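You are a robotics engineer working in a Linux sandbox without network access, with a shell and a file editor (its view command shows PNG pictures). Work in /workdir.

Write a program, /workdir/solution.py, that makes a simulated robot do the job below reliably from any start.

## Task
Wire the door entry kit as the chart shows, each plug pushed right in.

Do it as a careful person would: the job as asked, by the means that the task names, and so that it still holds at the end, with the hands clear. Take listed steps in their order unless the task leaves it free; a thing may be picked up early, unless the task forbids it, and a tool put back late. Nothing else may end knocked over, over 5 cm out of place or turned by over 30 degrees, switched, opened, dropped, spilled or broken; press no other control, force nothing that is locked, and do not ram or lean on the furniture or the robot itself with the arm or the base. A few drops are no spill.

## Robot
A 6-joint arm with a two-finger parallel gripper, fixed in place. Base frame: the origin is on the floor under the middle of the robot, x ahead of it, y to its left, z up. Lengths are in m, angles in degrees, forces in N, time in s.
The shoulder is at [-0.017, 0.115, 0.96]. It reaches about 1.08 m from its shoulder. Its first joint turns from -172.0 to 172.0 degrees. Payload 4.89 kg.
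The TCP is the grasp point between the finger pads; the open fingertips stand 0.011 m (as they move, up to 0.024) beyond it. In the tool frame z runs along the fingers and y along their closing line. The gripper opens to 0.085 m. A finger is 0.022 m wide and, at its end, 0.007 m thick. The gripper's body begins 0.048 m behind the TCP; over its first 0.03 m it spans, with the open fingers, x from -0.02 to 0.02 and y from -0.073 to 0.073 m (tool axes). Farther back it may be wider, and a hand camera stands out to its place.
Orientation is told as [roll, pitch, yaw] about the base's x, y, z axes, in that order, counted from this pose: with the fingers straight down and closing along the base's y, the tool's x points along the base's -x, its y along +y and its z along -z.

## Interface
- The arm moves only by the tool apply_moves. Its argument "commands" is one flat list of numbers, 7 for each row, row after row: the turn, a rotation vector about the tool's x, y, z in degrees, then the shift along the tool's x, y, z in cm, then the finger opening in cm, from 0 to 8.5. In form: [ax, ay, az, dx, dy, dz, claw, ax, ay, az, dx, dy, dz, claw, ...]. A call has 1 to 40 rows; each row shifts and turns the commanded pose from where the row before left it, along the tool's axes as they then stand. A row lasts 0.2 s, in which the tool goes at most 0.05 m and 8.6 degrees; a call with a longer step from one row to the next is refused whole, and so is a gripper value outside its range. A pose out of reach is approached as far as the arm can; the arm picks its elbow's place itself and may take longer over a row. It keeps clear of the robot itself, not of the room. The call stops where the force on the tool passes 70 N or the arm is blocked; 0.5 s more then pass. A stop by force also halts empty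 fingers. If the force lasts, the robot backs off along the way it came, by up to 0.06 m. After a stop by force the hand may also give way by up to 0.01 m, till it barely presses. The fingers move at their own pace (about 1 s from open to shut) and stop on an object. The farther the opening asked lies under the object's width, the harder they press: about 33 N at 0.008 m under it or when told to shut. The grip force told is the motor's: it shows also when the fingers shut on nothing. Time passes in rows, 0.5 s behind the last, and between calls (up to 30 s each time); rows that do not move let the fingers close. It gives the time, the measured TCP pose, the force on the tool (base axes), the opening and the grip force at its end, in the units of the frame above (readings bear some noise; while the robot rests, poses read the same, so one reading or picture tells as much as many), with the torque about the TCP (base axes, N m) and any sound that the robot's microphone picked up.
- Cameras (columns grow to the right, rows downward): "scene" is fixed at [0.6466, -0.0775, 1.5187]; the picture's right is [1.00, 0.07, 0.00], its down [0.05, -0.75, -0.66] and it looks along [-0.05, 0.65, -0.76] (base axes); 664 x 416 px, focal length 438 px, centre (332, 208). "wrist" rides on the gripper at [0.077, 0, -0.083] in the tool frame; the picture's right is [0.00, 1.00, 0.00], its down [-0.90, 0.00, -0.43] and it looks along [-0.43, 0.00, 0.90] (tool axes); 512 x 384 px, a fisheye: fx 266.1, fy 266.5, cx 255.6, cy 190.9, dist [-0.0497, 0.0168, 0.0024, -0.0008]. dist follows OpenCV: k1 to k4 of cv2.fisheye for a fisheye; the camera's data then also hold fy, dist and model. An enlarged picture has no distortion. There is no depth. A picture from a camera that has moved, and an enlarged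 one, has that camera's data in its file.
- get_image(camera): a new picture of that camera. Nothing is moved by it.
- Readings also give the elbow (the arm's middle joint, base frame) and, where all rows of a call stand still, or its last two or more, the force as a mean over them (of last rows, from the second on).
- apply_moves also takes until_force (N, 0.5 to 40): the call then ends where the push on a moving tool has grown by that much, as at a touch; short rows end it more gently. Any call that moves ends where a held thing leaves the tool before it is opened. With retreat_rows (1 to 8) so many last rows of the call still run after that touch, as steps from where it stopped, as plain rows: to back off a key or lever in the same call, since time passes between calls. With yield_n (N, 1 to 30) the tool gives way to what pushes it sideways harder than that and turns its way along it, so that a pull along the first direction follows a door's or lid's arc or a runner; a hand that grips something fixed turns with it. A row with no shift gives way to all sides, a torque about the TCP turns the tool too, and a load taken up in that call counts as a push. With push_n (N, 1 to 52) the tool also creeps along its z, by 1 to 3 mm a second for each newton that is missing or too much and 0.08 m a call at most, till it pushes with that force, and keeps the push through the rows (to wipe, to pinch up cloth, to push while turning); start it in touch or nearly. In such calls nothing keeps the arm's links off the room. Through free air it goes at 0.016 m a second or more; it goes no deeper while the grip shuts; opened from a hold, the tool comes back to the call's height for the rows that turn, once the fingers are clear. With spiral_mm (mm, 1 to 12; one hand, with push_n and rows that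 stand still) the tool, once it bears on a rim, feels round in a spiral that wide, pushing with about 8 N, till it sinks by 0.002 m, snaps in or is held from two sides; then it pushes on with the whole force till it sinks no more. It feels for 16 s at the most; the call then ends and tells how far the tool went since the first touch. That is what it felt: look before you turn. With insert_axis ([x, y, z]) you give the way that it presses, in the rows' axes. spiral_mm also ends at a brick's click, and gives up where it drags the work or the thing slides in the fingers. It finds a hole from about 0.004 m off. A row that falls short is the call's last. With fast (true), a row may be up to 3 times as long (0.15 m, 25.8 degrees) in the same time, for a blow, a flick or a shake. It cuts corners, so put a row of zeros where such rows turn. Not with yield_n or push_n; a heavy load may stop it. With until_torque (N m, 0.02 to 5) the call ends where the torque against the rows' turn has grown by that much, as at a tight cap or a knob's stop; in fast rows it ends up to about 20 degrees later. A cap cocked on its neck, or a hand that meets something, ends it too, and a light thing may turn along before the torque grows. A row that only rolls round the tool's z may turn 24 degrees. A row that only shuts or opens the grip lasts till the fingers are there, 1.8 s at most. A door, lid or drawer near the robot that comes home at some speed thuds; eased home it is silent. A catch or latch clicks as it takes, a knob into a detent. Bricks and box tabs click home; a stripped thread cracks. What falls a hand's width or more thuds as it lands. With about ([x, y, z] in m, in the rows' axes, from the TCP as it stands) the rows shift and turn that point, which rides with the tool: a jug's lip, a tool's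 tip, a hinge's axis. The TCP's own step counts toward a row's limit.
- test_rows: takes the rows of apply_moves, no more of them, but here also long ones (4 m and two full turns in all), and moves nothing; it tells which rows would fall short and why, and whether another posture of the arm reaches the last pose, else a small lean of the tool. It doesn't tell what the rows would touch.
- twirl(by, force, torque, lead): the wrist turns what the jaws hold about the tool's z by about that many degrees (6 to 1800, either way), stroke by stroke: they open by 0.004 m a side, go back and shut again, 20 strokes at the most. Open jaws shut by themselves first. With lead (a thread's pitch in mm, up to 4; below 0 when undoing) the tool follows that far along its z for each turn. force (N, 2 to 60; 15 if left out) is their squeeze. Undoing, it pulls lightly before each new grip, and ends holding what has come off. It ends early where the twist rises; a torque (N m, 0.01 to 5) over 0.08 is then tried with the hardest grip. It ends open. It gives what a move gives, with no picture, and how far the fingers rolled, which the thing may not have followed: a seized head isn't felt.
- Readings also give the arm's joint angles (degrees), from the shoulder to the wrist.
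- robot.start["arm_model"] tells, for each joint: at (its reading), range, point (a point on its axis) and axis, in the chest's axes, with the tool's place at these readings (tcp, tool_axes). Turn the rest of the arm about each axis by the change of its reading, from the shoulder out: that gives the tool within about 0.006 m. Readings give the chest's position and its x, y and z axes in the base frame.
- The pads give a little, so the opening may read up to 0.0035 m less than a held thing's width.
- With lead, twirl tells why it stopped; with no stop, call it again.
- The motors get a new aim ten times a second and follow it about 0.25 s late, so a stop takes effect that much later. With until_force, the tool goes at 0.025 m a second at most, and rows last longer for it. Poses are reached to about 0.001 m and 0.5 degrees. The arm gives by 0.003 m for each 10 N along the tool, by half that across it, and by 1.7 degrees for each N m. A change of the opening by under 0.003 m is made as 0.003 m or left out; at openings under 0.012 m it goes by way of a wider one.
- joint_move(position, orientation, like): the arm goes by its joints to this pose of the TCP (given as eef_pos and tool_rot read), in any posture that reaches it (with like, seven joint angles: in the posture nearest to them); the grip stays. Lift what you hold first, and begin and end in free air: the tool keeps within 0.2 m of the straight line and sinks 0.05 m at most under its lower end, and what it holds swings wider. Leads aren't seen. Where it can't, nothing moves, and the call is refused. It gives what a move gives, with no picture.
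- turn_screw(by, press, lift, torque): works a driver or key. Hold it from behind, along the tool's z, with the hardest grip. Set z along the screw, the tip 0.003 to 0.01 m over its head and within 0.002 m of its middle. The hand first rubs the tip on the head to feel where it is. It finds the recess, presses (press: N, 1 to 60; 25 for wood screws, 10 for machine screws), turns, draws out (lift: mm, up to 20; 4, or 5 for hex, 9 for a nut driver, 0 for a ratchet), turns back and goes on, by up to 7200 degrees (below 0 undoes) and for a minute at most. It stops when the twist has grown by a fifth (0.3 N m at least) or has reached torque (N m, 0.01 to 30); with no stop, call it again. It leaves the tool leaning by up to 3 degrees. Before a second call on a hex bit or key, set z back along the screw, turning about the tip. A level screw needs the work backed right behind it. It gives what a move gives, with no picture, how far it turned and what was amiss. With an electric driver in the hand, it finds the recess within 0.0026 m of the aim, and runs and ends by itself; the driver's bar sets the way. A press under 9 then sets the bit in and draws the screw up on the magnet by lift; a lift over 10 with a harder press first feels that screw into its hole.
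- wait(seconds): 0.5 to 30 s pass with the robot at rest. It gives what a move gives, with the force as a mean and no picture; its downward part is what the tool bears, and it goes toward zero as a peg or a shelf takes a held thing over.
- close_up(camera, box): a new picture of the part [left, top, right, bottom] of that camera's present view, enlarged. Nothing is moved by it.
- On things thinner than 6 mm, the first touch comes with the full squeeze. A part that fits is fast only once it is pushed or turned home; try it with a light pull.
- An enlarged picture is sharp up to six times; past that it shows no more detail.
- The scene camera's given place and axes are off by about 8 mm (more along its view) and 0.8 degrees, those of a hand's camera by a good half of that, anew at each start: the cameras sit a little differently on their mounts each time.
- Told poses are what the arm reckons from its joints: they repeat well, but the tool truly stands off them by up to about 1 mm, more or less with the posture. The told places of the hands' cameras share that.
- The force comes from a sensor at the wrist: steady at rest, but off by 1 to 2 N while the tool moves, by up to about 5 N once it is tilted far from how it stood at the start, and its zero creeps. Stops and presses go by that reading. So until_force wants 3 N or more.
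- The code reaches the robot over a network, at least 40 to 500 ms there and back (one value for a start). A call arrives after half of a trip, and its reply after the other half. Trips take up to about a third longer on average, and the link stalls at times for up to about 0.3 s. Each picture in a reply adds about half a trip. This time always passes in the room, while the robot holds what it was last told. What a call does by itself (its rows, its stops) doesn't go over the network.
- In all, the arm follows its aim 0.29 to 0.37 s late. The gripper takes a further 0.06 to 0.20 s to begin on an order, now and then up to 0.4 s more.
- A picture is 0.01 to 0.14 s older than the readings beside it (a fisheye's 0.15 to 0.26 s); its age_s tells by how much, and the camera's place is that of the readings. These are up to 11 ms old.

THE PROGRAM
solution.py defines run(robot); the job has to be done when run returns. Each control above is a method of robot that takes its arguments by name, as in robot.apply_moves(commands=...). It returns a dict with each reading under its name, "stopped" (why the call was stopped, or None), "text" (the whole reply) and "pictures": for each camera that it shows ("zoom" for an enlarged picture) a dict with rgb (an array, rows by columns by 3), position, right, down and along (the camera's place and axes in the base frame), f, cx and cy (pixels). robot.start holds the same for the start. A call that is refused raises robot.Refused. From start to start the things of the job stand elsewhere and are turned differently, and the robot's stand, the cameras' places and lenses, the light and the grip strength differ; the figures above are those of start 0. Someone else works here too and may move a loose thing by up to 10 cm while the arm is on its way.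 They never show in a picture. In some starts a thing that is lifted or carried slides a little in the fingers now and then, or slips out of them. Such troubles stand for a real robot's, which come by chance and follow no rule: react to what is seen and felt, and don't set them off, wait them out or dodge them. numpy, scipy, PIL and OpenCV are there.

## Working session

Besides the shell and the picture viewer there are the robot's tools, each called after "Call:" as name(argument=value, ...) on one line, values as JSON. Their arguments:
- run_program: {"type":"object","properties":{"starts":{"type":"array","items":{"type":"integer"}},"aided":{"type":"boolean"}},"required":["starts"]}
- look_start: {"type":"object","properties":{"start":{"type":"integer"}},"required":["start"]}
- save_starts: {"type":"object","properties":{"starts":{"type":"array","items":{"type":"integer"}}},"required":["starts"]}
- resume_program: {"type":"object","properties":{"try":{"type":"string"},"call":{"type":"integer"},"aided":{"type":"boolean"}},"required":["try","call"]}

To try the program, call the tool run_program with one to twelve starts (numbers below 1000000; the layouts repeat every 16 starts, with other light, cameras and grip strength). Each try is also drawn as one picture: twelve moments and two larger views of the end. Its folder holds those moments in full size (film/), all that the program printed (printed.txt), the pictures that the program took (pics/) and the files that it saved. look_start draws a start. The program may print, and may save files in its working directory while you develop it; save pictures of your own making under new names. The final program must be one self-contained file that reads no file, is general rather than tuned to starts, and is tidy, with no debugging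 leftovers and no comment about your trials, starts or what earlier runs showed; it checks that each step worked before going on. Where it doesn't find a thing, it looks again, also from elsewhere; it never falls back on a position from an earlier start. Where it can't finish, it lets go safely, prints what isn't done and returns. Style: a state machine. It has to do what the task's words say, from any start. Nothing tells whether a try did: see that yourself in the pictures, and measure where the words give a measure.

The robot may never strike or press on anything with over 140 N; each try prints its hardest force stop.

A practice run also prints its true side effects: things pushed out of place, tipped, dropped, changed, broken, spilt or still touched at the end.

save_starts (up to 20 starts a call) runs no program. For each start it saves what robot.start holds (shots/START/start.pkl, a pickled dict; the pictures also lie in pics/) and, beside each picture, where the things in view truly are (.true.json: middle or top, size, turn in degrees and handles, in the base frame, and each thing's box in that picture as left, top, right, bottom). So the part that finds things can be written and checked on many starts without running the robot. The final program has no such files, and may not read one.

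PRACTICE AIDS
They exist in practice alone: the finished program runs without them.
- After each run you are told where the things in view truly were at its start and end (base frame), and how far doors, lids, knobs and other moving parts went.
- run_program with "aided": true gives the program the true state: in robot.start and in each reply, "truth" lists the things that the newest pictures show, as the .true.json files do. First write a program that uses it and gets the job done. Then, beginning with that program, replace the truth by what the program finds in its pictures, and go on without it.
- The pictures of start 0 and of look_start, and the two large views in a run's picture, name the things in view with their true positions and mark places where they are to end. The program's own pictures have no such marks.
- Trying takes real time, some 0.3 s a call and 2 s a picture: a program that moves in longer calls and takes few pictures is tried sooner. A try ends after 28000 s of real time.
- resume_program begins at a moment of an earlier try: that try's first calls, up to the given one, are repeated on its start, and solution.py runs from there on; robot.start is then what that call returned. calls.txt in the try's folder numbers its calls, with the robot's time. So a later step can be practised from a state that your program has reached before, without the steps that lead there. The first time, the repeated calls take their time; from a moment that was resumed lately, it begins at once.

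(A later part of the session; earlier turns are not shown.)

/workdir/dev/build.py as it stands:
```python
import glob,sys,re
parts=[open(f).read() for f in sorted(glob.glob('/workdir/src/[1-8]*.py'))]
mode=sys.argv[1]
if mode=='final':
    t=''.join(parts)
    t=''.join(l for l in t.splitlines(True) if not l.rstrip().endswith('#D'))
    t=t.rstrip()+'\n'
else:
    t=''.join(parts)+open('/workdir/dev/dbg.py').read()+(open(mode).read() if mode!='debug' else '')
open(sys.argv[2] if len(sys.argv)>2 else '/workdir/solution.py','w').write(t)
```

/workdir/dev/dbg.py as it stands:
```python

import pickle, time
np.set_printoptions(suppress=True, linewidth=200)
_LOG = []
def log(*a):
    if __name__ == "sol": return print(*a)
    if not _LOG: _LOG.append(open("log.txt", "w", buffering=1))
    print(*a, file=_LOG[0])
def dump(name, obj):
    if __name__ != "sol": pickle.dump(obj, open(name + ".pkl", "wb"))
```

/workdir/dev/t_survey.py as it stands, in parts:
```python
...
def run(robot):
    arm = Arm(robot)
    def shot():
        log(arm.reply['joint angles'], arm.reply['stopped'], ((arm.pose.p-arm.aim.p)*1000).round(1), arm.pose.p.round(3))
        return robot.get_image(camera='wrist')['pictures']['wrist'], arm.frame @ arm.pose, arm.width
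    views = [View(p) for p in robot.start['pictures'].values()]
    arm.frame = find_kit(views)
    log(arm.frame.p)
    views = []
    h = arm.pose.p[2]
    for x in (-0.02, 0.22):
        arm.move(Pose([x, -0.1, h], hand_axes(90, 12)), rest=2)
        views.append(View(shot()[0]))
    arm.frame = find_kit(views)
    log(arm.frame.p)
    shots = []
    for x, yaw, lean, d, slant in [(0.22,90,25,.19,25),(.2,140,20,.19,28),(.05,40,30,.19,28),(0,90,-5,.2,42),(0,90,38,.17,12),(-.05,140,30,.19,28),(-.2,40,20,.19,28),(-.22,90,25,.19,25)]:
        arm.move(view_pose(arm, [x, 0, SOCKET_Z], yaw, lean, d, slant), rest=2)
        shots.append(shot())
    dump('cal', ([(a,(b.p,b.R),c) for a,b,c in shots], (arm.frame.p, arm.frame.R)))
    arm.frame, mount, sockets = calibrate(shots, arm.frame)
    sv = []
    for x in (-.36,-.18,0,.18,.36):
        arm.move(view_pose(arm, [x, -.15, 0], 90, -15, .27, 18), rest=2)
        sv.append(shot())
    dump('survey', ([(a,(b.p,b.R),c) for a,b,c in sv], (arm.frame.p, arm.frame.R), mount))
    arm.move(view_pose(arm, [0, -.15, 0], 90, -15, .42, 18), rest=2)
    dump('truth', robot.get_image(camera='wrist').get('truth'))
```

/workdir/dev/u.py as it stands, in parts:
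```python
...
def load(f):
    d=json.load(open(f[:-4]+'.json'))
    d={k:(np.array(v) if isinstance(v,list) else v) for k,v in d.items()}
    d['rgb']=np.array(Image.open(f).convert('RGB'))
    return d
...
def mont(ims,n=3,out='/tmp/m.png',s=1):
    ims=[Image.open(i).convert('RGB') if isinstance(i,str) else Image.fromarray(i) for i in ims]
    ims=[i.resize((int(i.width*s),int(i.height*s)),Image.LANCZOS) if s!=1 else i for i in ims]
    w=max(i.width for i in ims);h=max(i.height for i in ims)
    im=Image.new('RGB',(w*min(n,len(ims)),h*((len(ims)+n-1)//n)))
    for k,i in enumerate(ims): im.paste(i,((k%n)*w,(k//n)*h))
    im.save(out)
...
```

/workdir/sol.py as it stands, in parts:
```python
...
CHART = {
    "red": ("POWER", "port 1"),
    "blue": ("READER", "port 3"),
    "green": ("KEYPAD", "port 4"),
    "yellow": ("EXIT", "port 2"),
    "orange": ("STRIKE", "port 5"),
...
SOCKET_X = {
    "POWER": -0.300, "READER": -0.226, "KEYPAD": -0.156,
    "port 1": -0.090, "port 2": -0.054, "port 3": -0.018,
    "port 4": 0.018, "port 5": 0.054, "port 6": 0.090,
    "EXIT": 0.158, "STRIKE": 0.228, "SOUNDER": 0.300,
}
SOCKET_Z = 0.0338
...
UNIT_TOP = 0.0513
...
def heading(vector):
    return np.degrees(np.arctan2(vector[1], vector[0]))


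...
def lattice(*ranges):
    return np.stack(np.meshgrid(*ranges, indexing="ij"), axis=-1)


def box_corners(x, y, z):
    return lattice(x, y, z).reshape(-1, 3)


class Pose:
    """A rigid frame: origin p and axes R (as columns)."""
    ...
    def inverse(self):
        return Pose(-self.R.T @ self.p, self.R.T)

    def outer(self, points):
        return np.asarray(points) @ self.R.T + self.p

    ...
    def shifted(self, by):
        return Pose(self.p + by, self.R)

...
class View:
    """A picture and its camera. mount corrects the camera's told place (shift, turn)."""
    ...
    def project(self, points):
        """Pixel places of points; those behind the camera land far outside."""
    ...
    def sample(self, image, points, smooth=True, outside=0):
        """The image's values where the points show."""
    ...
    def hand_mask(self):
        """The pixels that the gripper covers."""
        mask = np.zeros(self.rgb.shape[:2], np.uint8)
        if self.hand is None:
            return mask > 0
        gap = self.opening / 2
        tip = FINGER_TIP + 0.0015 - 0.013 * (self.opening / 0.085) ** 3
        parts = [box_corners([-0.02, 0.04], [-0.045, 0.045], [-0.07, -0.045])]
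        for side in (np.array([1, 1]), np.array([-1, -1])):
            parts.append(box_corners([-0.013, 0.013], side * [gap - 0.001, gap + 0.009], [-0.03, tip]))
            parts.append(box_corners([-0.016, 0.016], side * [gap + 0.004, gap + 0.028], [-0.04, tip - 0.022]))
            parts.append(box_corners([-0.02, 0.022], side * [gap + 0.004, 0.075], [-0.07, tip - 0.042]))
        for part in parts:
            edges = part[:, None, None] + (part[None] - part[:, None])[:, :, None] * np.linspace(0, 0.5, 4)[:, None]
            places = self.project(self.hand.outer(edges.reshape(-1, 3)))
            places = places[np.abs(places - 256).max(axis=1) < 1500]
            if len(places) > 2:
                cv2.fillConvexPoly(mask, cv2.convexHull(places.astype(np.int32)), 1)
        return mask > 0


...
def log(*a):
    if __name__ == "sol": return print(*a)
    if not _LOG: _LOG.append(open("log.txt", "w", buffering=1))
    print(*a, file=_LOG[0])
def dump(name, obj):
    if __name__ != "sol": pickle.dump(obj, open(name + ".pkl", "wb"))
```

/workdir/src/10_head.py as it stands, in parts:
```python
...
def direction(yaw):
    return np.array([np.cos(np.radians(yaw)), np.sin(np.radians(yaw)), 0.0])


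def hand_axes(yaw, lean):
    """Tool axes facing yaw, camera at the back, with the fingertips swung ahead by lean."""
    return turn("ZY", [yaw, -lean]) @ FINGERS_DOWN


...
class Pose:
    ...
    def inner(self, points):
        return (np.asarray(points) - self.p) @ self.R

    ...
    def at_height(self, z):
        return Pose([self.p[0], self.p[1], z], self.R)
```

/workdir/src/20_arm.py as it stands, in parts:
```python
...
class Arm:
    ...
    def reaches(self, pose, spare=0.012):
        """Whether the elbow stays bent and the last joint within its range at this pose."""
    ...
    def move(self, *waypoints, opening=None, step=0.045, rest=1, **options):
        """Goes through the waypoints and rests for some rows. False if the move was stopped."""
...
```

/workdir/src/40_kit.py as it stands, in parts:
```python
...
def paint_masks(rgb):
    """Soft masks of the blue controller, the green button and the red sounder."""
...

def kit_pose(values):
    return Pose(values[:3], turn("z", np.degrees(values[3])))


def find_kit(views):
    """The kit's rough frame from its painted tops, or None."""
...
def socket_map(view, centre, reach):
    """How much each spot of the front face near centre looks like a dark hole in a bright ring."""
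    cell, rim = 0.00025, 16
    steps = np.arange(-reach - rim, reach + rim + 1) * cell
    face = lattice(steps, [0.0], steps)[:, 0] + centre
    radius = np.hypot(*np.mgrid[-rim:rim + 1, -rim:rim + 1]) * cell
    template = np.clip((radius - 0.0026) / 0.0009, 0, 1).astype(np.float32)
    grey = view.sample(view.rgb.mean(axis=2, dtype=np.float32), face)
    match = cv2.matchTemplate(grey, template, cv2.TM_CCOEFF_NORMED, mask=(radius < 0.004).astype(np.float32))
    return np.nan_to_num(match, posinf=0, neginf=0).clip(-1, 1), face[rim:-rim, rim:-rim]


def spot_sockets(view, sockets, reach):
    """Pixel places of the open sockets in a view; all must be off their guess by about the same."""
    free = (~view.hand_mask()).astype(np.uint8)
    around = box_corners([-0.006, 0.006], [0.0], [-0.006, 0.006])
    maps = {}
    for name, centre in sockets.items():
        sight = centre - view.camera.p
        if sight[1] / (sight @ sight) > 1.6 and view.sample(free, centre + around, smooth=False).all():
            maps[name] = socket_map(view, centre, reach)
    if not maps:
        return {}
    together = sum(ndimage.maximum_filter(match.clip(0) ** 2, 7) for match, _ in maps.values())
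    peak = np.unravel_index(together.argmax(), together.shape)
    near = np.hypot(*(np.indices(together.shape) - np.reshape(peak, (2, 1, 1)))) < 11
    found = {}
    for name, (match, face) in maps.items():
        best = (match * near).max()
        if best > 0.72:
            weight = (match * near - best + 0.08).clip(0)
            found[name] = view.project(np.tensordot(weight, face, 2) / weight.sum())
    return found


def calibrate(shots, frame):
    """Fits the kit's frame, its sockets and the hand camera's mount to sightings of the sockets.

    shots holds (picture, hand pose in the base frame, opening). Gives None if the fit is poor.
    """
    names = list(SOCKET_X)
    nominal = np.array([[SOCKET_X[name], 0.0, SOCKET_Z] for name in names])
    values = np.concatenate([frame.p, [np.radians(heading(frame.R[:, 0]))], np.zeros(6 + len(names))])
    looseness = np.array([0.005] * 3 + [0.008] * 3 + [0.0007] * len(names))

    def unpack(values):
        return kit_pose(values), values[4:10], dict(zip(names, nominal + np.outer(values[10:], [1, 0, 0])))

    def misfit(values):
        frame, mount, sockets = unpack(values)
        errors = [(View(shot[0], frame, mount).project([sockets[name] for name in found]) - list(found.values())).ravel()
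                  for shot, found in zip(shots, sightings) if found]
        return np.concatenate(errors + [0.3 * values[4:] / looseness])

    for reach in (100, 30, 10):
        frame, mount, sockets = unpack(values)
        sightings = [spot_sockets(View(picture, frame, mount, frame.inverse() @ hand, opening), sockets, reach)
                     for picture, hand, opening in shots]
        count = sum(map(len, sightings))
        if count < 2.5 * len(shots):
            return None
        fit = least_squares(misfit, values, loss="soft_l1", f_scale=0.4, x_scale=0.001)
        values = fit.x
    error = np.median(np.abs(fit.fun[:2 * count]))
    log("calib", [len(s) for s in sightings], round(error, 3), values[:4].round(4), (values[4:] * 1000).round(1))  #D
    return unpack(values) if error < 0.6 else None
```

View /tmp/m.png

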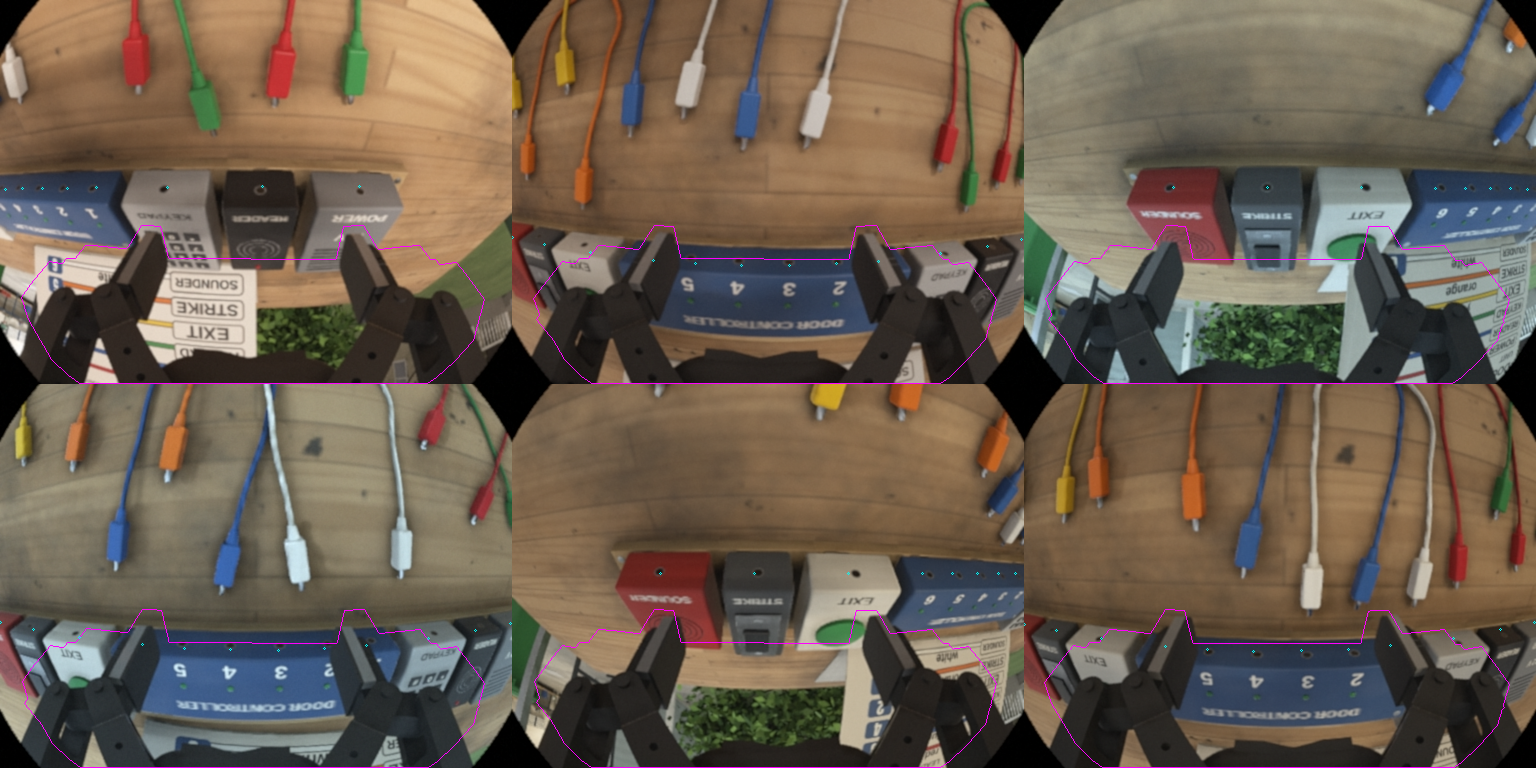

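```bash
cd /workdir; python3 - <<'E'
from dev.ed import sub
t=open('src/40_kit.py').read()
a=t.index('    cell, rim = 0.00025, 16');b=t.index('def spot_sockets')
t=t[:a]+'''    cell, rim = 0.00025, 21
    steps = np.arange(-reach - rim, reach + rim + 1) * cell
    face = lattice(steps, [0.0], steps)[:, 0] + centre
    radius = np.hypot(*np.mgrid[-rim:rim + 1, -rim:rim + 1]) * cell
    grey = cv2.GaussianBlur(view.sample(view.rgb.mean(axis=2, dtype=np.float32), face), (0, 0), 1.5)
    matches = []
    for wall in (0.03, 0.2, 0.5, 1.2):
        template = np.select([radius < 0.003, radius < 0.004], [0.0, 1.0], wall).astype(np.float32)
        matches.append(cv2.matchTemplate(grey, cv2.GaussianBlur(template, (0, 0), 3.0), cv2.TM_CCOEFF_NORMED))
    return np.max(matches, axis=0), face[rim:-rim, rim:-rim]


'''+t[b:]
open('src/40_kit.py','w').write(t)
sub('src/30_cam.py','box_corners([-0.02, 0.04], [-0.045, 0.045], [-0.07, -0.045])','box_corners([-0.02, 0.02], [-0.04, 0.04], [-0.07, -0.046])')
sub('src/30_cam.py','box_corners([-0.016, 0.016], side * [gap + 0.004, gap + 0.028], [-0.04, tip - 0.022])','box_corners([-0.015, 0.015], side * [gap + 0.003, gap + 0.018], [-0.04, tip - 0.02])')
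sub('src/30_cam.py','box_corners([-0.02, 0.022], side * [gap + 0.004, 0.075], [-0.07, tip - 0.042])','box_corners([-0.02, 0.02], side * [gap + 0.002, 0.075], [-0.07, tip - 0.04])')
E
python3 dev/build.py debug sol.py; python3 -c "
from sol import *
from dev.u import load,glob
for s in (5,10,12,7):
    d=f'runs/005_start{s}'
    sh,fr=pickle.load(open(d+'/cal.pkl','rb'));sh=[(a,Pose(*b),c) for a,b,c in sh]
    t=time.time();calibrate(sh,Pose(*fr));print(time.time()-t)
    calibrate(sh,Pose(*fr).shifted([.012,-.012,.01]))
    calibrate([sh[i] for i in (1,2,3,4,5,6)],Pose(*fr))
"; python3 dev/build.py dev/t_survey.py
```

```text
calib [6, 3, 6, 4, 8, 6, 3, 6] 0.086 [ 0.65    0.5797  0.7398 -0.7854] [  1.6   2.   -1.8  10.3 -10.7  -4.9   0.   -0.   -0.1  -0.   -0.1  -0.1  -0.    0.    0.    0.1   0.1   0.1]
0.9177792072296143
calib [6, 3, 6, 4, 8, 6, 3, 6] 0.096 [ 0.6501  0.5796  0.7398 -0.7853] [  1.7   2.   -1.8  10.5 -10.8  -5.   -0.   -0.1  -0.1  -0.1  -0.2  -0.2  -0.1  35.9  -0.1  -0.   -0.    0. ]
calib [6, 3, 6, 5, 8, 6, 3, 6] 0.085 [ 0.615   0.6864  0.7414 -0.785 ] [ 5.1 -2.7 -2.2 -2.   0.3  2.  -0.  -0.1 -0.   0.  -0.   0.  -0.1 -0.  -0.1  0.1  0.2  0.1]
0.9418637752532959
calib [5, 2, 5, 3, 5, 5, 1, 3] 0.101 [ 0.6399  0.6615  0.7416 -0.7853] [  5.2  -2.4  -2.2  -0.8  -0.1   2.1 -35.2   0.   -0.    0.7   0.8   0.6   0.7   0.7  -0.   -0.  -35.  -35.2]
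calib [3, 6, 5, 8, 6, 3] 0.114 [ 0.6149  0.6865  0.7412 -0.7853] [ 5.  -2.7 -2.4 -1.7  1.4  2.4 -0.1 -0.  -0.3 -0.1 -0.1  0.  -0.   0.1  0.1  0.   0.2  0.2]
calib [6, 3, 6, 4, 9, 6, 3, 7] 0.071 [ 0.7207  0.5085  0.7396 -0.7855] [-4.9  1.2  2.  -8.2  4.5  3.2  0.1  0.2 -0.  -0.  -0.1 -0.   0.  -0.  -0.   0.   0.  -0.1]
0.9206268787384033
calib [6, 3, 6, 4, 9, 6, 3, 7] 0.071 [ 0.7207  0.5085  0.7396 -0.7855] [-4.9  1.2  2.  -8.2  4.5  3.2  0.1  0.2 -0.  -0.  -0.1 -0.   0.  -0.  -0.   0.   0.  -0.1]
calib [3, 6, 4, 9, 6, 3] 0.079 [ 0.7207  0.5085  0.7394 -0.7856] [-4.8  1.1  2.  -8.3  4.   2.8 -0.1  0.2 -0.  -0.1 -0.1 -0.1 -0.   0.   0.   0.1  0.1 -0.1]
calib [6, 3, 6, 4, 9, 6, 3, 6] 0.13 [ 0.6493  0.6508  0.7388 -0.7854] [  3.6   1.8  -8.5   2.  -11.8   0.3   0.4   0.3   0.2   0.2   0.1  -0.1  -0.2  -0.2  -0.2  -0.1  -0.1  -0.2]
0.9517793655395508
calib [3, 6, 4, 9, 6, 3] 0.103 [ 0.6493  0.6509  0.7387 -0.7866] [  3.9   1.6  -8.6   0.8 -13.    0.9   0.5   0.4   0.1   0.2   0.   -0.1  -0.1  -0.2 -36.1  -0.    0.2   0. ]
```

```bash
cd /workdir; python3 - <<'E'
t=open('src/40_kit.py').read()
a=t.index('def calibrate')
t=t[:a]+'''def calibrate(shots, frame):
    """Fits the kit's frame and the hand camera's mount to sightings of the sockets.

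    shots holds (picture, hand pose in the base frame, opening). Gives None if the fit is poor.
    """
    looseness = np.array([0.005] * 3 + [0.008] * 3)

    def misfit(values):
        errors = [View(shot[0], kit_pose(values), values[4:]).project([socket(name) for name in found])
                  - list(found.values()) for shot, found in zip(shots, sightings) if found]
        return np.concatenate([np.vstack(errors).ravel(), 0.3 * values[4:] / looseness])

    for slide in (0.0, 0.025, -0.025):
        values = np.concatenate([frame.outer([slide, 0, 0]), [np.radians(heading(frame.R[:, 0]))], np.zeros(6)])
        for reach in (76, 30, 10):
            kit = kit_pose(values)
            sightings = [spot_sockets(View(picture, kit, values[4:], kit.inverse() @ hand, opening), SOCKET_X, reach)
                         for picture, hand, opening in shots]
            count = sum(map(len, sightings))
            if count < 2.5 * len(shots):
                break
            fit = least_squares(misfit, values, loss="soft_l1", f_scale=0.4, x_scale=0.001)
            values = fit.x
        else:
            errors = np.hypot(*fit.fun[:2 * count].reshape(-1, 2).T)
            log("calib", [len(s) for s in sightings], np.percentile(errors, [50, 90]).round(2), values[:4].round(4), (values[4:] * 1000).round(1))  #D
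            if np.mean(errors < 1.2) > 0.85 and len(set().union(*sightings)) >= 10:
                return kit_pose(values), values[4:]
    return None


'''
t=t.replace('def spot_sockets(view, sockets, reach)','def spot_sockets(view, names, reach)').replace('''    for name, centre in sockets.items():
        sight''','''    for name in names:
        centre = socket(name)
        sight''')
t=t.replace('def kit_pose(values)','''def socket(name):
    return np.array([SOCKET_X[name], 0.0, SOCKET_Z])


def kit_pose(values)''')
open('src/40_kit.py','w').write(t)
E
python3 dev/build.py debug sol.py; python3 dev/build.py dev/t_survey.py; python3 -c "
from sol import *
from dev.u import mont
ims=[]
col=dict(red=(255,0,0),blue=(0,80,255),green=(0,200,0),yellow=(255,255,0),orange=(255,128,0),white=(255,255,255))
for s in range(16):
    d=pickle.load(open(f'shots/{s}/start.pkl','rb'))
    V=[View(p) for p in d['pictures'].values()];k=find_kit(V)
    c=.0024
    g=lattice(np.arange(-.62,.62,c),np.arange(.08,-.45,-c),[0.005])[:,:,0].transpose(1,0,2)
    im=np.ascontiguousarray(V[0].sample(V[0].rgb,k.outer(g)));im=(im*(120/im.mean())).clip(0,255).astype(np.uint8)
    for n,ss in CHART.items():
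        for q in ss: cv2.circle(im,(int((SOCKET_X[q]+.62)/c),int(.08/c)),4,col[n],-1)
    cv2.putText(im,str(s),(5,20),0,.7,(255,255,255),2)
    ims.append(im)
mont(ims,3)
"
```

```text
(no output)
```

View /tmp/m.png

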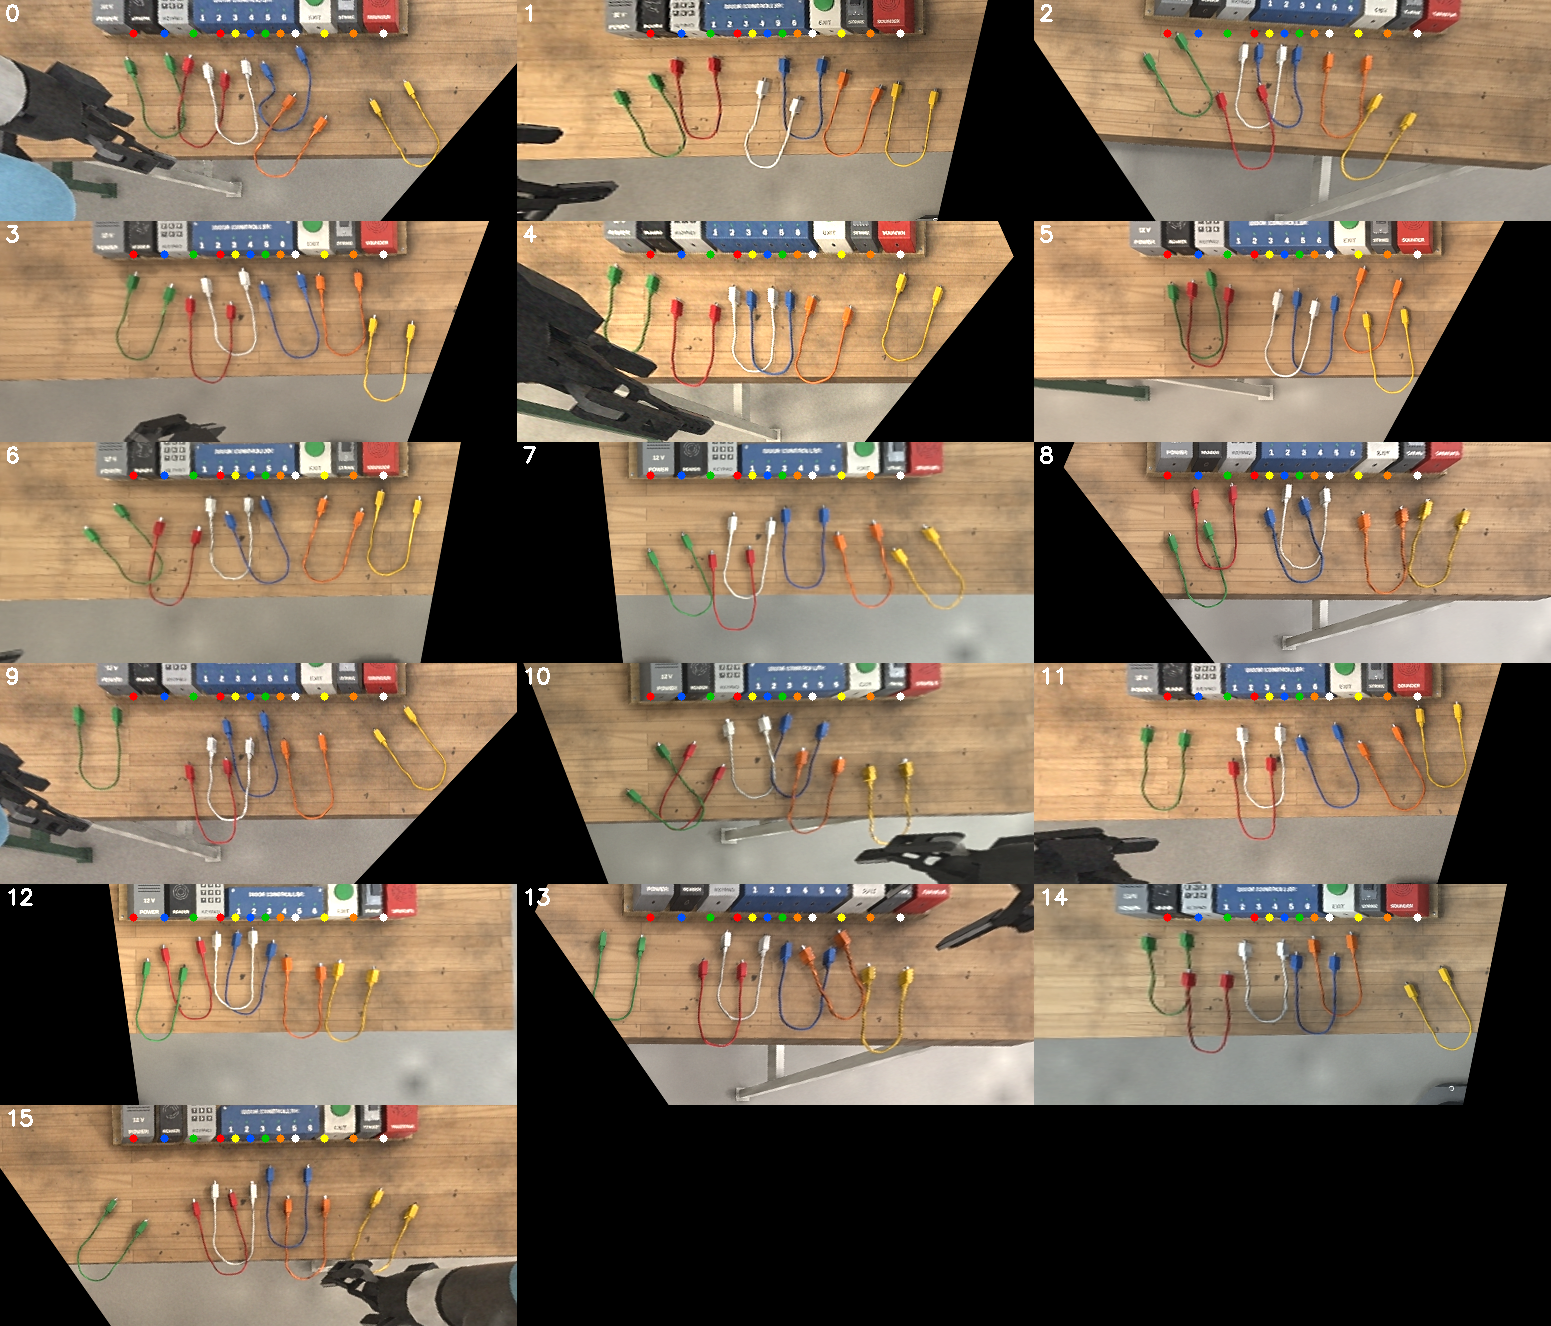

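```bash
cd /workdir; python3 - <<'E'
t=open('dev/t_survey.py').read()
t=t.replace('arm.frame, mount, sockets =','arm.frame, mount =')
t=t[:t.index("    dump('truth'")]+'''    truth = robot.get_image(camera='wrist').get('truth')
    dump('truth', truth)
    looks = []
    for x in truth:
        if 'plug' not in x['name']: continue
        p = arm.frame.inner(x['centre']); yaw = x['yaw'] + 90 - heading(arm.frame.R[:, 0])
        L = []
        for ahead, side in ((.03, .06), (.03, -.06), (0, 0)):
            for lean in range(0, 40, 3):
                pose = Pose(p + ahead*direction(yaw) + side*direction(yaw+90), hand_axes(yaw, lean)).at_height(.095)
                if arm.reaches(pose): break
            arm.move(pose, rest=2, opening=.022)
            v = View(sv[0][0], arm.frame, mount); v.camera = arm.pose @ (arm.frame.inverse() @ sv[0][1]).inverse() @ v.camera
            u, w = v.project(p); w = max(w, 85)
            pic = robot.close_up(camera='wrist', box=[int(u-85), int(w-85), int(u+85), int(w+85)])['pictures']['zoom']
            L.append((pic, (arm.pose.p, arm.pose.R), arm.width))
        looks.append((x['name'].split()[0], p, yaw, L))
    dump('looks', looks)
'''
open('dev/t_survey.py','w').write(t)
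E
python3 dev/build.py dev/t_survey.py
```

```text
(no output)
```

Call:
run_program(starts=[5,10,2,4,8,13], aided=true)

```text
start 5: the program crashed; ended at 34 s after 20 calls; force stops 0; side effects: none; picture: runs/006_start5/film.png
truly, at the start (base frame, m): red lead middle [0.371, 0.59, 0.744]; red plug middle [0.429, 0.692, 0.747], turned -50.0 degrees; red plug middle [0.481, 0.622, 0.747], turned -53.0 degrees; blue lead middle [0.531, 0.399, 0.743]; blue plug middle [0.589, 0.5, 0.747], turned -53.0 degrees; blue plug middle [0.643, 0.428, 0.747], turned -53.0 degrees; green lead middle [0.374, 0.612, 0.743]; green plug middle [0.393, 0.72, 0.747], turned -39.0 degrees; green plug middle [0.479, 0.677, 0.747], turned -36.0 degrees; yellow lead middle [0.636, 0.233, 0.743]; yellow plug middle [0.667, 0.345, 0.747], turned -38.0 degrees; yellow plug middle [0.737, 0.289, 0.747], turned -38.0 degrees; orange lead middle [0.658, 0.342, 0.743]; orange plug middle [0.734, 0.43, 0.747], turned -64.0 degrees; orange plug middle [0.774, 0.349, 0.747], turned -64.0 degrees; white lead middle [0.487, 0.437, 0.744]
truly, at the end (base frame, m): red lead middle [0.371, 0.59, 0.744]; red plug middle [0.429, 0.692, 0.747], turned -50.0 degrees; red plug middle [0.481, 0.622, 0.747], turned -53.0 degrees; blue lead middle [0.531, 0.399, 0.743]; blue plug middle [0.589, 0.5, 0.747], turned -53.0 degrees; blue plug middle [0.643, 0.428, 0.747], turned -53.0 degrees; green lead middle [0.374, 0.612, 0.743]; green plug middle [0.393, 0.72, 0.747], turned -39.0 degrees; green plug middle [0.479, 0.677, 0.747], turned -36.0 degrees; yellow lead middle [0.636, 0.233, 0.743]; yellow plug middle [0.667, 0.345, 0.747], turned -38.0 degrees; yellow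 plug middle [0.737, 0.289, 0.747], turned -38.0 degrees; orange lead middle [0.658, 0.342, 0.743]; orange plug middle [0.734, 0.43, 0.747], turned -64.0 degrees; orange plug middle [0.774, 0.349, 0.747], turned -64.0 degrees; white lead middle [0.487, 0.437, 0.744]
Traceback (most recent call last):
  File "solution.py", line 431, in run
    arm.frame, mount = calibrate(shots, arm.frame)
    ^^^^^^^^^^^^^^^^
TypeError: cannot unpack non-iterable NoneType object

start 10: the program ran to its end; ended at 108 s after 92 calls; force stops 0; side effects: none; picture: runs/006_start10/film.png
truly, at the start (base frame, m): red lead middle [0.283, 0.681, 0.744]; red plug middle [0.381, 0.754, 0.747], turned -73.0 degrees; red plug middle [0.391, 0.665, 0.747], turned -72.0 degrees; blue lead middle [0.523, 0.541, 0.744]; blue plug middle [0.591, 0.634, 0.747], turned -59.0 degrees; blue plug middle [0.639, 0.557, 0.747], turned -60.0 degrees; green lead middle [0.273, 0.683, 0.745]; green plug middle [0.21, 0.777, 0.747], turned 2.0 degrees; green plug middle [0.337, 0.801, 0.747], turned -10.0 degrees; yellow lead middle [0.61, 0.291, 0.741]; yellow plug middle [0.643, 0.402, 0.747], turned -40.0 degrees; yellow plug middle [0.713, 0.345, 0.747], turned -40.0 degrees; orange lead middle [0.489, 0.451, 0.744]; orange plug middle [0.556, 0.547, 0.747], turned -57.0 degrees; orange plug middle [0.604, 0.469, 0.747], turned -58.0 degrees; white lead middle [0.456, 0.608, 0.744]
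truly, at the end (base frame, m): red lead middle [0.283, 0.681, 0.744]; red plug middle [0.381, 0.754, 0.747], turned -73.0 degrees; red plug middle [0.391, 0.665, 0.747], turned -72.0 degrees; blue lead middle [0.523, 0.541, 0.744]; blue plug middle [0.591, 0.634, 0.747], turned -59.0 degrees; blue plug middle [0.639, 0.557, 0.747], turned -60.0 degrees; green lead middle [0.273, 0.683, 0.745]; green plug middle [0.21, 0.777, 0.747], turned 2.0 degrees; green plug middle [0.337, 0.801, 0.747], turned -10.0 degrees; yellow lead middle [0.61, 0.291, 0.741]; yellow plug middle [0.643, 0.402, 0.747], turned -40.0 degrees; yellow plug middle [0.713, 0.345, 0.747], turned -40.0 degrees; orange lead middle [0.489, 0.451, 0.744]; orange plug middle [0.556, 0.547, 0.747], turned -57.0 degrees; orange plug middle [0.604, 0.469, 0.747], turned -58.0 degrees; white lead middle [0.456, 0.608, 0.744]

start 2: the program ran to its end; ended at 101 s after 92 calls; force stops 0; side effects: none; picture: runs/006_start2/film.png
truly, at the start (base frame, m): red lead middle [0.406, 0.506, 0.741]; red plug middle [0.408, 0.629, 0.747], turned -22.0 degrees; red plug middle [0.491, 0.579, 0.749], turned -22.0 degrees; blue lead middle [0.52, 0.537, 0.744]; blue plug middle [0.548, 0.657, 0.747], turned -43.0 degrees; blue plug middle [0.611, 0.593, 0.747], turned -45.0 degrees; green lead middle [0.368, 0.699, 0.743]; green plug middle [0.34, 0.812, 0.747], turned -9.0 degrees; green plug middle [0.429, 0.799, 0.747], turned -9.0 degrees; yellow lead middle [0.592, 0.306, 0.741]; yellow plug middle [0.677, 0.386, 0.747], turned -68.0 degrees; yellow plug middle [0.708, 0.302, 0.747], turned -69.0 degrees; orange lead middle [0.613, 0.424, 0.743]; orange plug middle [0.656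, 0.532, 0.747], turned -44.0 degrees; orange plug middle [0.72, 0.469, 0.747], turned -44.0 degrees; white lead middle [0.477, 0.573, 0.743]
truly, at the end (base frame, m): red lead middle [0.406, 0.506, 0.741]; red plug middle [0.408, 0.629, 0.747], turned -22.0 degrees; red plug middle [0.491, 0.579, 0.749], turned -22.0 degrees; blue lead middle [0.52, 0.537, 0.744]; blue plug middle [0.548, 0.657, 0.747], turned -43.0 degrees; blue plug middle [0.611, 0.593, 0.747], turned -45.0 degrees; green lead middle [0.368, 0.699, 0.743]; green plug middle [0.34, 0.812, 0.747], turned -9.0 degrees; green plug middle [0.429, 0.799, 0.747], turned -9.0 degrees; yellow lead middle [0.592, 0.306, 0.741]; yellow plug middle [0.677, 0.386, 0.747], turned -68.0 degrees; yellow plug middle [0.708, 0.302, 0.747], turned -69.0 degrees; orange lead middle [0.613, 0.424, 0.743]; orange plug middle [0.656, 0.532, 0.747], turned -44.0 degrees; orange plug middle [0.72, 0.469, 0.747], turned -44.0 degrees; white lead middle [0.477, 0.573, 0.743]

start 4: the program crashed; ended at 22 s after 20 calls; force stops 8, the hardest at 138 N; side effects: none; picture: runs/006_start4/film.png
truly, at the start (base frame, m): red lead middle [0.417, 0.551, 0.743]; red plug middle [0.475, 0.652, 0.747], turned -53.0 degrees; red plug middle [0.53, 0.58, 0.747], turned -53.0 degrees; blue lead middle [0.567, 0.435, 0.744]; blue plug middle [0.612, 0.543, 0.747], turned -46.0 degrees; blue plug middle [0.675, 0.478, 0.747], turned -46.0 degrees; green lead middle [0.362, 0.712, 0.743]; green plug middle [0.428, 0.808, 0.747], turned -58.0 degrees; green plug middle [0.476, 0.732, 0.747], turned -58.0 degrees; yellow lead middle [0.811, 0.236, 0.743]; yellow plug middle [0.887, 0.324, 0.747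], turned -64.0 degrees; yellow plug middle [0.927, 0.243, 0.747], turned -64.0 degrees; orange lead middle [0.629, 0.345, 0.743]; orange plug middle [0.701, 0.436, 0.747], turned -61.0 degrees; orange plug middle [0.744, 0.357, 0.747], turned -61.0 degrees; white lead middle [0.543, 0.471, 0.743]
truly, at the end (base frame, m): red lead middle [0.417, 0.551, 0.743]; red plug middle [0.475, 0.652, 0.747], turned -53.0 degrees; red plug middle [0.53, 0.58, 0.747], turned -53.0 degrees; blue lead middle [0.567, 0.435, 0.744]; blue plug middle [0.612, 0.543, 0.747], turned -46.0 degrees; blue plug middle [0.675, 0.478, 0.747], turned -46.0 degrees; green lead middle [0.362, 0.712, 0.743]; yellow lead middle [0.811, 0.236, 0.743]; yellow plug middle [0.887, 0.324, 0.747], turned -64.0 degrees; yellow plug middle [0.927, 0.243, 0.747], turned -64.0 degrees; orange lead middle [0.629, 0.345, 0.743]; orange plug middle [0.701, 0.436, 0.747], turned -61.0 degrees; orange plug middle [0.744, 0.357, 0.747], turned -61.0 degrees; white lead middle [0.543, 0.471, 0.743]; white plug middle [0.59, 0.577, 0.747], turned -47.0 degrees; white plug middle [0.652, 0.511, 0.747], turned -47.0 degrees
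Traceback (most recent call last):
  File "solution.py", line 431, in run
    arm.frame, mount = calibrate(shots, arm.frame)
    ^^^^^^^^^^^^^^^^
TypeError: cannot unpack non-iterable NoneType object

start 8: the program ran to its end; ended at 115 s after 92 calls; force stops 0; side effects: none; picture: runs/006_start8/film.png
truly, at the start (base frame, m): red lead middle [0.444, 0.562, 0.744]; red plug middle [0.477, 0.674, 0.747], turned -39.0 degrees; red plug middle [0.547, 0.617, 0.747], turned -39.0 degrees; blue lead middle [0.562, 0.399, 0.744]; blue plug middle [0.571, 0.515, 0.747], turned -29.0 degrees; blue plug middle [0.649, 0.475, 0.747], turned -26.0 degrees; green lead middle [0.359, 0.518, 0.743]; green plug middle [0.364, 0.634, 0.747], turned -25.0 degrees; green plug middle [0.446, 0.596, 0.747], turned -25.0 degrees; yellow lead middle [0.779, 0.172, 0.743]; yellow plug middle [0.846, 0.269, 0.747], turned -58.0 degrees; yellow plug middle [0.893, 0.191, 0.747], turned -58.0 degrees; orange lead middle [0.693, 0.238, 0.743]; orange plug middle [0.723, 0.349, 0.747], turned -36.0 degrees; orange plug middle [0.795, 0.296, 0.747], turned -38.0 degrees; white lead middle [0.591, 0.421, 0.743]
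truly, at the end (base frame, m): red lead middle [0.444, 0.562, 0.744]; red plug middle [0.477, 0.674, 0.747], turned -39.0 degrees; red plug middle [0.547, 0.617, 0.747], turned -39.0 degrees; blue lead middle [0.562, 0.399, 0.744]; blue plug middle [0.571, 0.515, 0.747], turned -29.0 degrees; blue plug middle [0.649, 0.475, 0.747], turned -26.0 degrees; green lead middle [0.359, 0.518, 0.743]; green plug middle [0.364, 0.634, 0.747], turned -25.0 degrees; green plug middle [0.446, 0.596, 0.747], turned -25.0 degrees; yellow lead middle [0.779, 0.172, 0.743]; yellow plug middle [0.846, 0.269, 0.747], turned -58.0 degrees; yellow plug middle [0.893, 0.191, 0.747], turned -58.0 degrees; orange lead middle [0.693, 0.238, 0.743]; orange plug middle [0.723, 0.349, 0.747], turned -36.0 degrees; orange plug middle [0.795, 0.296, 0.747], turned -38.0 degrees; white lead middle [0.591, 0.421, 0.743]

start 13: the program ran to its end; ended at 153 s after 92 calls; force stops 0; side effects: none; picture: runs/006_start13/film.png
truly, at the start (base frame, m): red lead middle [0.43, 0.468, 0.744]; red plug middle [0.478, 0.574, 0.747], turned -47.0 degrees; red plug middle [0.539, 0.508, 0.747], turned -47.0 degrees; blue lead middle [0.594, 0.359, 0.743]; blue plug middle [0.644, 0.467, 0.747], turned -50.0 degrees; blue plug middle [0.707, 0.388, 0.747], turned -50.0 degrees; green lead middle [0.3, 0.682, 0.743]; green plug middle [0.356, 0.784, 0.747], turned -52.0 degrees; green plug middle [0.412, 0.714, 0.747], turned -52.0 degrees; yellow lead middle [0.695, 0.188, 0.743]; yellow plug middle [0.744, 0.294, 0.747], turned -43.0 degrees; yellow plug middle [0.803, 0.228, 0.747], turned -48.0 degrees; orange lead middle [0.679, 0.309, 0.744]; orange plug middle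 [0.672, 0.426, 0.747], turned -18.0 degrees; orange plug middle [0.757, 0.395, 0.747], turned -19.0 degrees; white lead middle [0.508, 0.479, 0.743]
truly, at the end (base frame, m): red lead middle [0.43, 0.468, 0.744]; red plug middle [0.478, 0.574, 0.747], turned -47.0 degrees; red plug middle [0.539, 0.508, 0.747], turned -47.0 degrees; blue lead middle [0.594, 0.359, 0.743]; blue plug middle [0.644, 0.467, 0.747], turned -50.0 degrees; blue plug middle [0.707, 0.388, 0.747], turned -50.0 degrees; green lead middle [0.3, 0.682, 0.743]; green plug middle [0.356, 0.784, 0.747], turned -52.0 degrees; green plug middle [0.412, 0.714, 0.747], turned -52.0 degrees; yellow lead middle [0.695, 0.188, 0.743]; yellow plug middle [0.744, 0.294, 0.747], turned -43.0 degrees; yellow plug middle [0.803, 0.228, 0.747], turned -48.0 degrees; orange lead middle [0.679, 0.309, 0.744]; orange plug middle [0.672, 0.426, 0.747], turned -18.0 degrees; orange plug middle [0.757, 0.395, 0.747], turned -19.0 degrees; white lead middle [0.508, 0.479, 0.743]
```

```bash
cd /workdir; grep -e calib -e STOP runs/006*/log.txt | cut -c1-250; df -h . | tail -1; cat > dev/data.py <<'E'
from sol import *
from dev.u import mont,glob
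def get(d):
    sh,fr=pickle.load(open(d+'/cal.pkl','rb'))
    sv,fr,mount=pickle.load(open(d+'/survey.pkl','rb'));fr=Pose(*fr)
    mk=lambda L:[View(a,fr,mount,fr.inverse()@Pose(*b),c) for a,b,c in L]
    looks=[(n,p,y,[View(a,fr,mount,Pose(*b),c) for a,b,c in L]) for n,p,y,L in pickle.load(open(d+'/looks.pkl','rb'))]
    return mk(sh),mk(sv),looks
E
python3 -c "
from dev.data import *
for d in sorted(glob.glob('runs/006*')):
    cal,sv,looks=get(d)
    top=box_corners(np.arange(.13,.187,.003),np.arange(.004,.028,.003),[UNIT_TOP])
    W=np.median(cal[0].sample(cal[0].rgb,top),0)
    tab=box_corners(np.arange(-.1,.1,.003),np.arange(-.25,-.03,.003),[0])
    wood=[np.median(v.sample(v.rgb,tab+[v.camera.p[0],0,0]),0) for v in sv]
    f=lambda c:'%s %.2f'%((c/W/(c/W).sum()*100).round().astype(int),(c/W).max())
    print(d,W,'wood',[f(w) for w in wood[::2]])
    o={}
    for n,p,y,L in looks: o.setdefault(n,[]).extend(v.sample(cv2.blur(v.rgb,(9,9)),p+[0,0,.007]) for v in L)
    print('   ',' | '.join(n+f(np.median(c,0)) for n,c in o.items()))
"
```

```text
runs/006_start10/log.txt:calib [6, 3, 6, 5, 8, 6, 3, 6] [0.17 0.37] [ 0.615   0.6864  0.7417 -0.7851] [ 5.  -2.5 -2.5 -2.2  0.4  2.3]
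runs/006_start10/log.txt:STOP None [ 0.0378  0.0201 -0.0162] [ 0.4 -0.4 -0.6] []
runs/006_start13/log.txt:calib [6, 3, 6, 3, 10, 6, 3, 6] [0.21 0.35] [ 0.6859  0.5433  0.7406 -0.7864] [ 0.9  6.2 -7.3 -2.7  4.7  2.3]
runs/006_start2/log.txt:calib [6, 3, 6, 6, 9, 6, 3, 6] [0.2  0.37] [ 0.6504  0.6502  0.7405 -0.785 ] [-0.7  0.8  0.9  0.3 -1.8  2. ]
runs/006_start2/log.txt:STOP None [ 0.0175  0.0084 -0.0075] [ 0.6  0.4 -0.2] []
runs/006_start2/log.txt:STOP None [ 0.0003  0.0003 -0.0037] [-0.6 -0.3  1. ] []
runs/006_start2/log.txt:STOP None [-0.0074 -0.0093  0.0003] [-0.6 -0.1  0.6] []
runs/006_start4/log.txt:STOP stopped in row 10: the force on the tool passed its limit at 138 N (the readings are from after the stop); the commanded pose is now the measured one [-0.0001 -0.0187  0.0601] [-0.2 -0.5  3.9] ['stops so far: 1, the harde
runs/006_start4/log.txt:STOP stopped in row 6: the force on the tool passed its limit at 78 N (the readings are from after the stop); the commanded pose is now the measured one [-0.0159 -0.0098  0.067 ] [-0.6 -2.2  5.4] ['stops so far: 2, the hardest
runs/006_start4/log.txt:STOP stopped in row 4: the force on the tool passed its limit at 95 N (the readings are from after the stop); the commanded pose is now the measured one [ 0.2036 -0.0054  0.0717] [6.2 0.9 2.9] ['stops so far: 3, the hardest at
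runs/006_start4/log.txt:STOP stopped in row 3: the force on the tool passed its limit at 86 N (the readings are from after the stop); the commanded pose is now the measured one [0.1947 0.0117 0.0711] [-1.  -0.6  4.5] ['stops so far: 4, the hardest at
runs/006_start4/log.txt:STOP stopped in row 4: the force on the tool passed its limit at 86 N (the readings are from after the stop); the commanded pose is now the measured one [ 0.1549 -0.0155  0.0438] [ 5.5 -1.2  3.7] ['stops so far: 5, the hardest
runs/006_start4/log.txt:STOP stopped in row 4: the force on the tool passed its limit at 110 N (the readings are from after the stop); the commanded pose is now the measured one [ 0.1638 -0.0037  0.0685] [ 4.9 -1.5  5.3] ['stops so far: 6, the hardes
runs/006_start4/log.txt:STOP stopped in row 5: the force on the tool passed its limit at 86 N (the readings are from after the stop); the commanded pose is now the measured one [ 0.3054 -0.0066  0.0626] [ 2.1 -1.2  7.3] ['stops so far: 7, the hardest
runs/006_start4/log.txt:STOP stopped in row 6: the force on the tool passed its limit at 79 N (the readings are from after the stop); the commanded pose is now the measured one [0.1357 0.0091 0.0571] [ 4.4 -3.1  8.3] ['stops so far: 8, the hardest at
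runs/006_start8/log.txt:calib [6, 3, 6, 5, 9, 6, 3, 6] [0.22 0.35] [ 0.6854  0.5446  0.74   -0.785 ] [-4.1 -3.  -3.1  0.9 -9.   0.6]
/dev/vda        252G  1.7G   80G   3% /
runs/006_start10 [173.5 196.  200.5] wood ['[41 33 26] 0.78', '[40 33 27] 0.69', '[40 33 27] 0.74']
    red[58 20 22] 0.73 | blue[20 30 50] 0.76 | green[23 48 29] 0.54 | yellow[48 39 12] 1.02 | orange[55 29 15] 0.95
runs/006_start13 [199. 199. 194.] wood ['[40 33 26] 0.84', '[40 33 27] 0.75', '[40 33 27] 0.87']
    red[61 19 21] 0.81 | blue[19 30 50] 0.74 | green[24 47 29] 0.60 | yellow[48 39 13] 1.06 | orange[56 29 14] 1.02
runs/006_start2 [150.5 144.  135. ] wood ['[40 34 27] 0.91', '[40 33 27] 0.72', '[40 33 26] 0.73']
    red[63 18 20] 0.82 | blue[18 30 52] 0.74 | green[23 49 29] 0.60 | yellow[49 40 10] 1.01 | orange[57 30 13] 0.99Traceback (most recent call last):
  File "<string>", line 4, in <module>
    cal,sv,looks=get(d)
                 ~~~^^^
  File "/workdir/dev/data.py", line 5, in get
    sv,fr,mount=pickle.load(open(d+'/survey.pkl','rb'));fr=Pose(*fr)
                            ~~~~^^^^^^^^^^^^^^^^^^^^^^
FileNotFoundError: [Errno 2] No such file or directory: 'runs/006_start4/survey.pkl'
```

```bash
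cd /workdir; grep -h '^\[0' runs/006_start4/log.txt runs/006_start5/log.txt; python3 -c "
from dev.data import *
from dev.u import load
ims=[]
for s in (4,5):
    d=f'runs/006_start{s}'
    sh,fr=pickle.load(open(d+'/cal.pkl','rb'))
    for f in sorted(glob.glob(d+'/pics/*wrist.png'))[1:3]:
        v=View(load(f));im=v.rgb.copy()
        for x in SOCKET_X.values(): cv2.circle(im,tuple(v.project(Pose(*fr).outer([x,0,SOCKET_Z])).astype(int).tolist()),2,(0,255,255))
        m=paint_masks(v.rgb);ims+=[im,(np.dstack(m[::-1])*255).astype(np.uint8)]
mont(ims,4,s=.7)
"
```

```text
[0.73084976 0.59209669 0.73237204]
[0.76204482 0.62951441 0.6307466 ]
[0.66252032 0.59770461 0.73338816]
[0.65586079 0.59062883 0.73509327]
```

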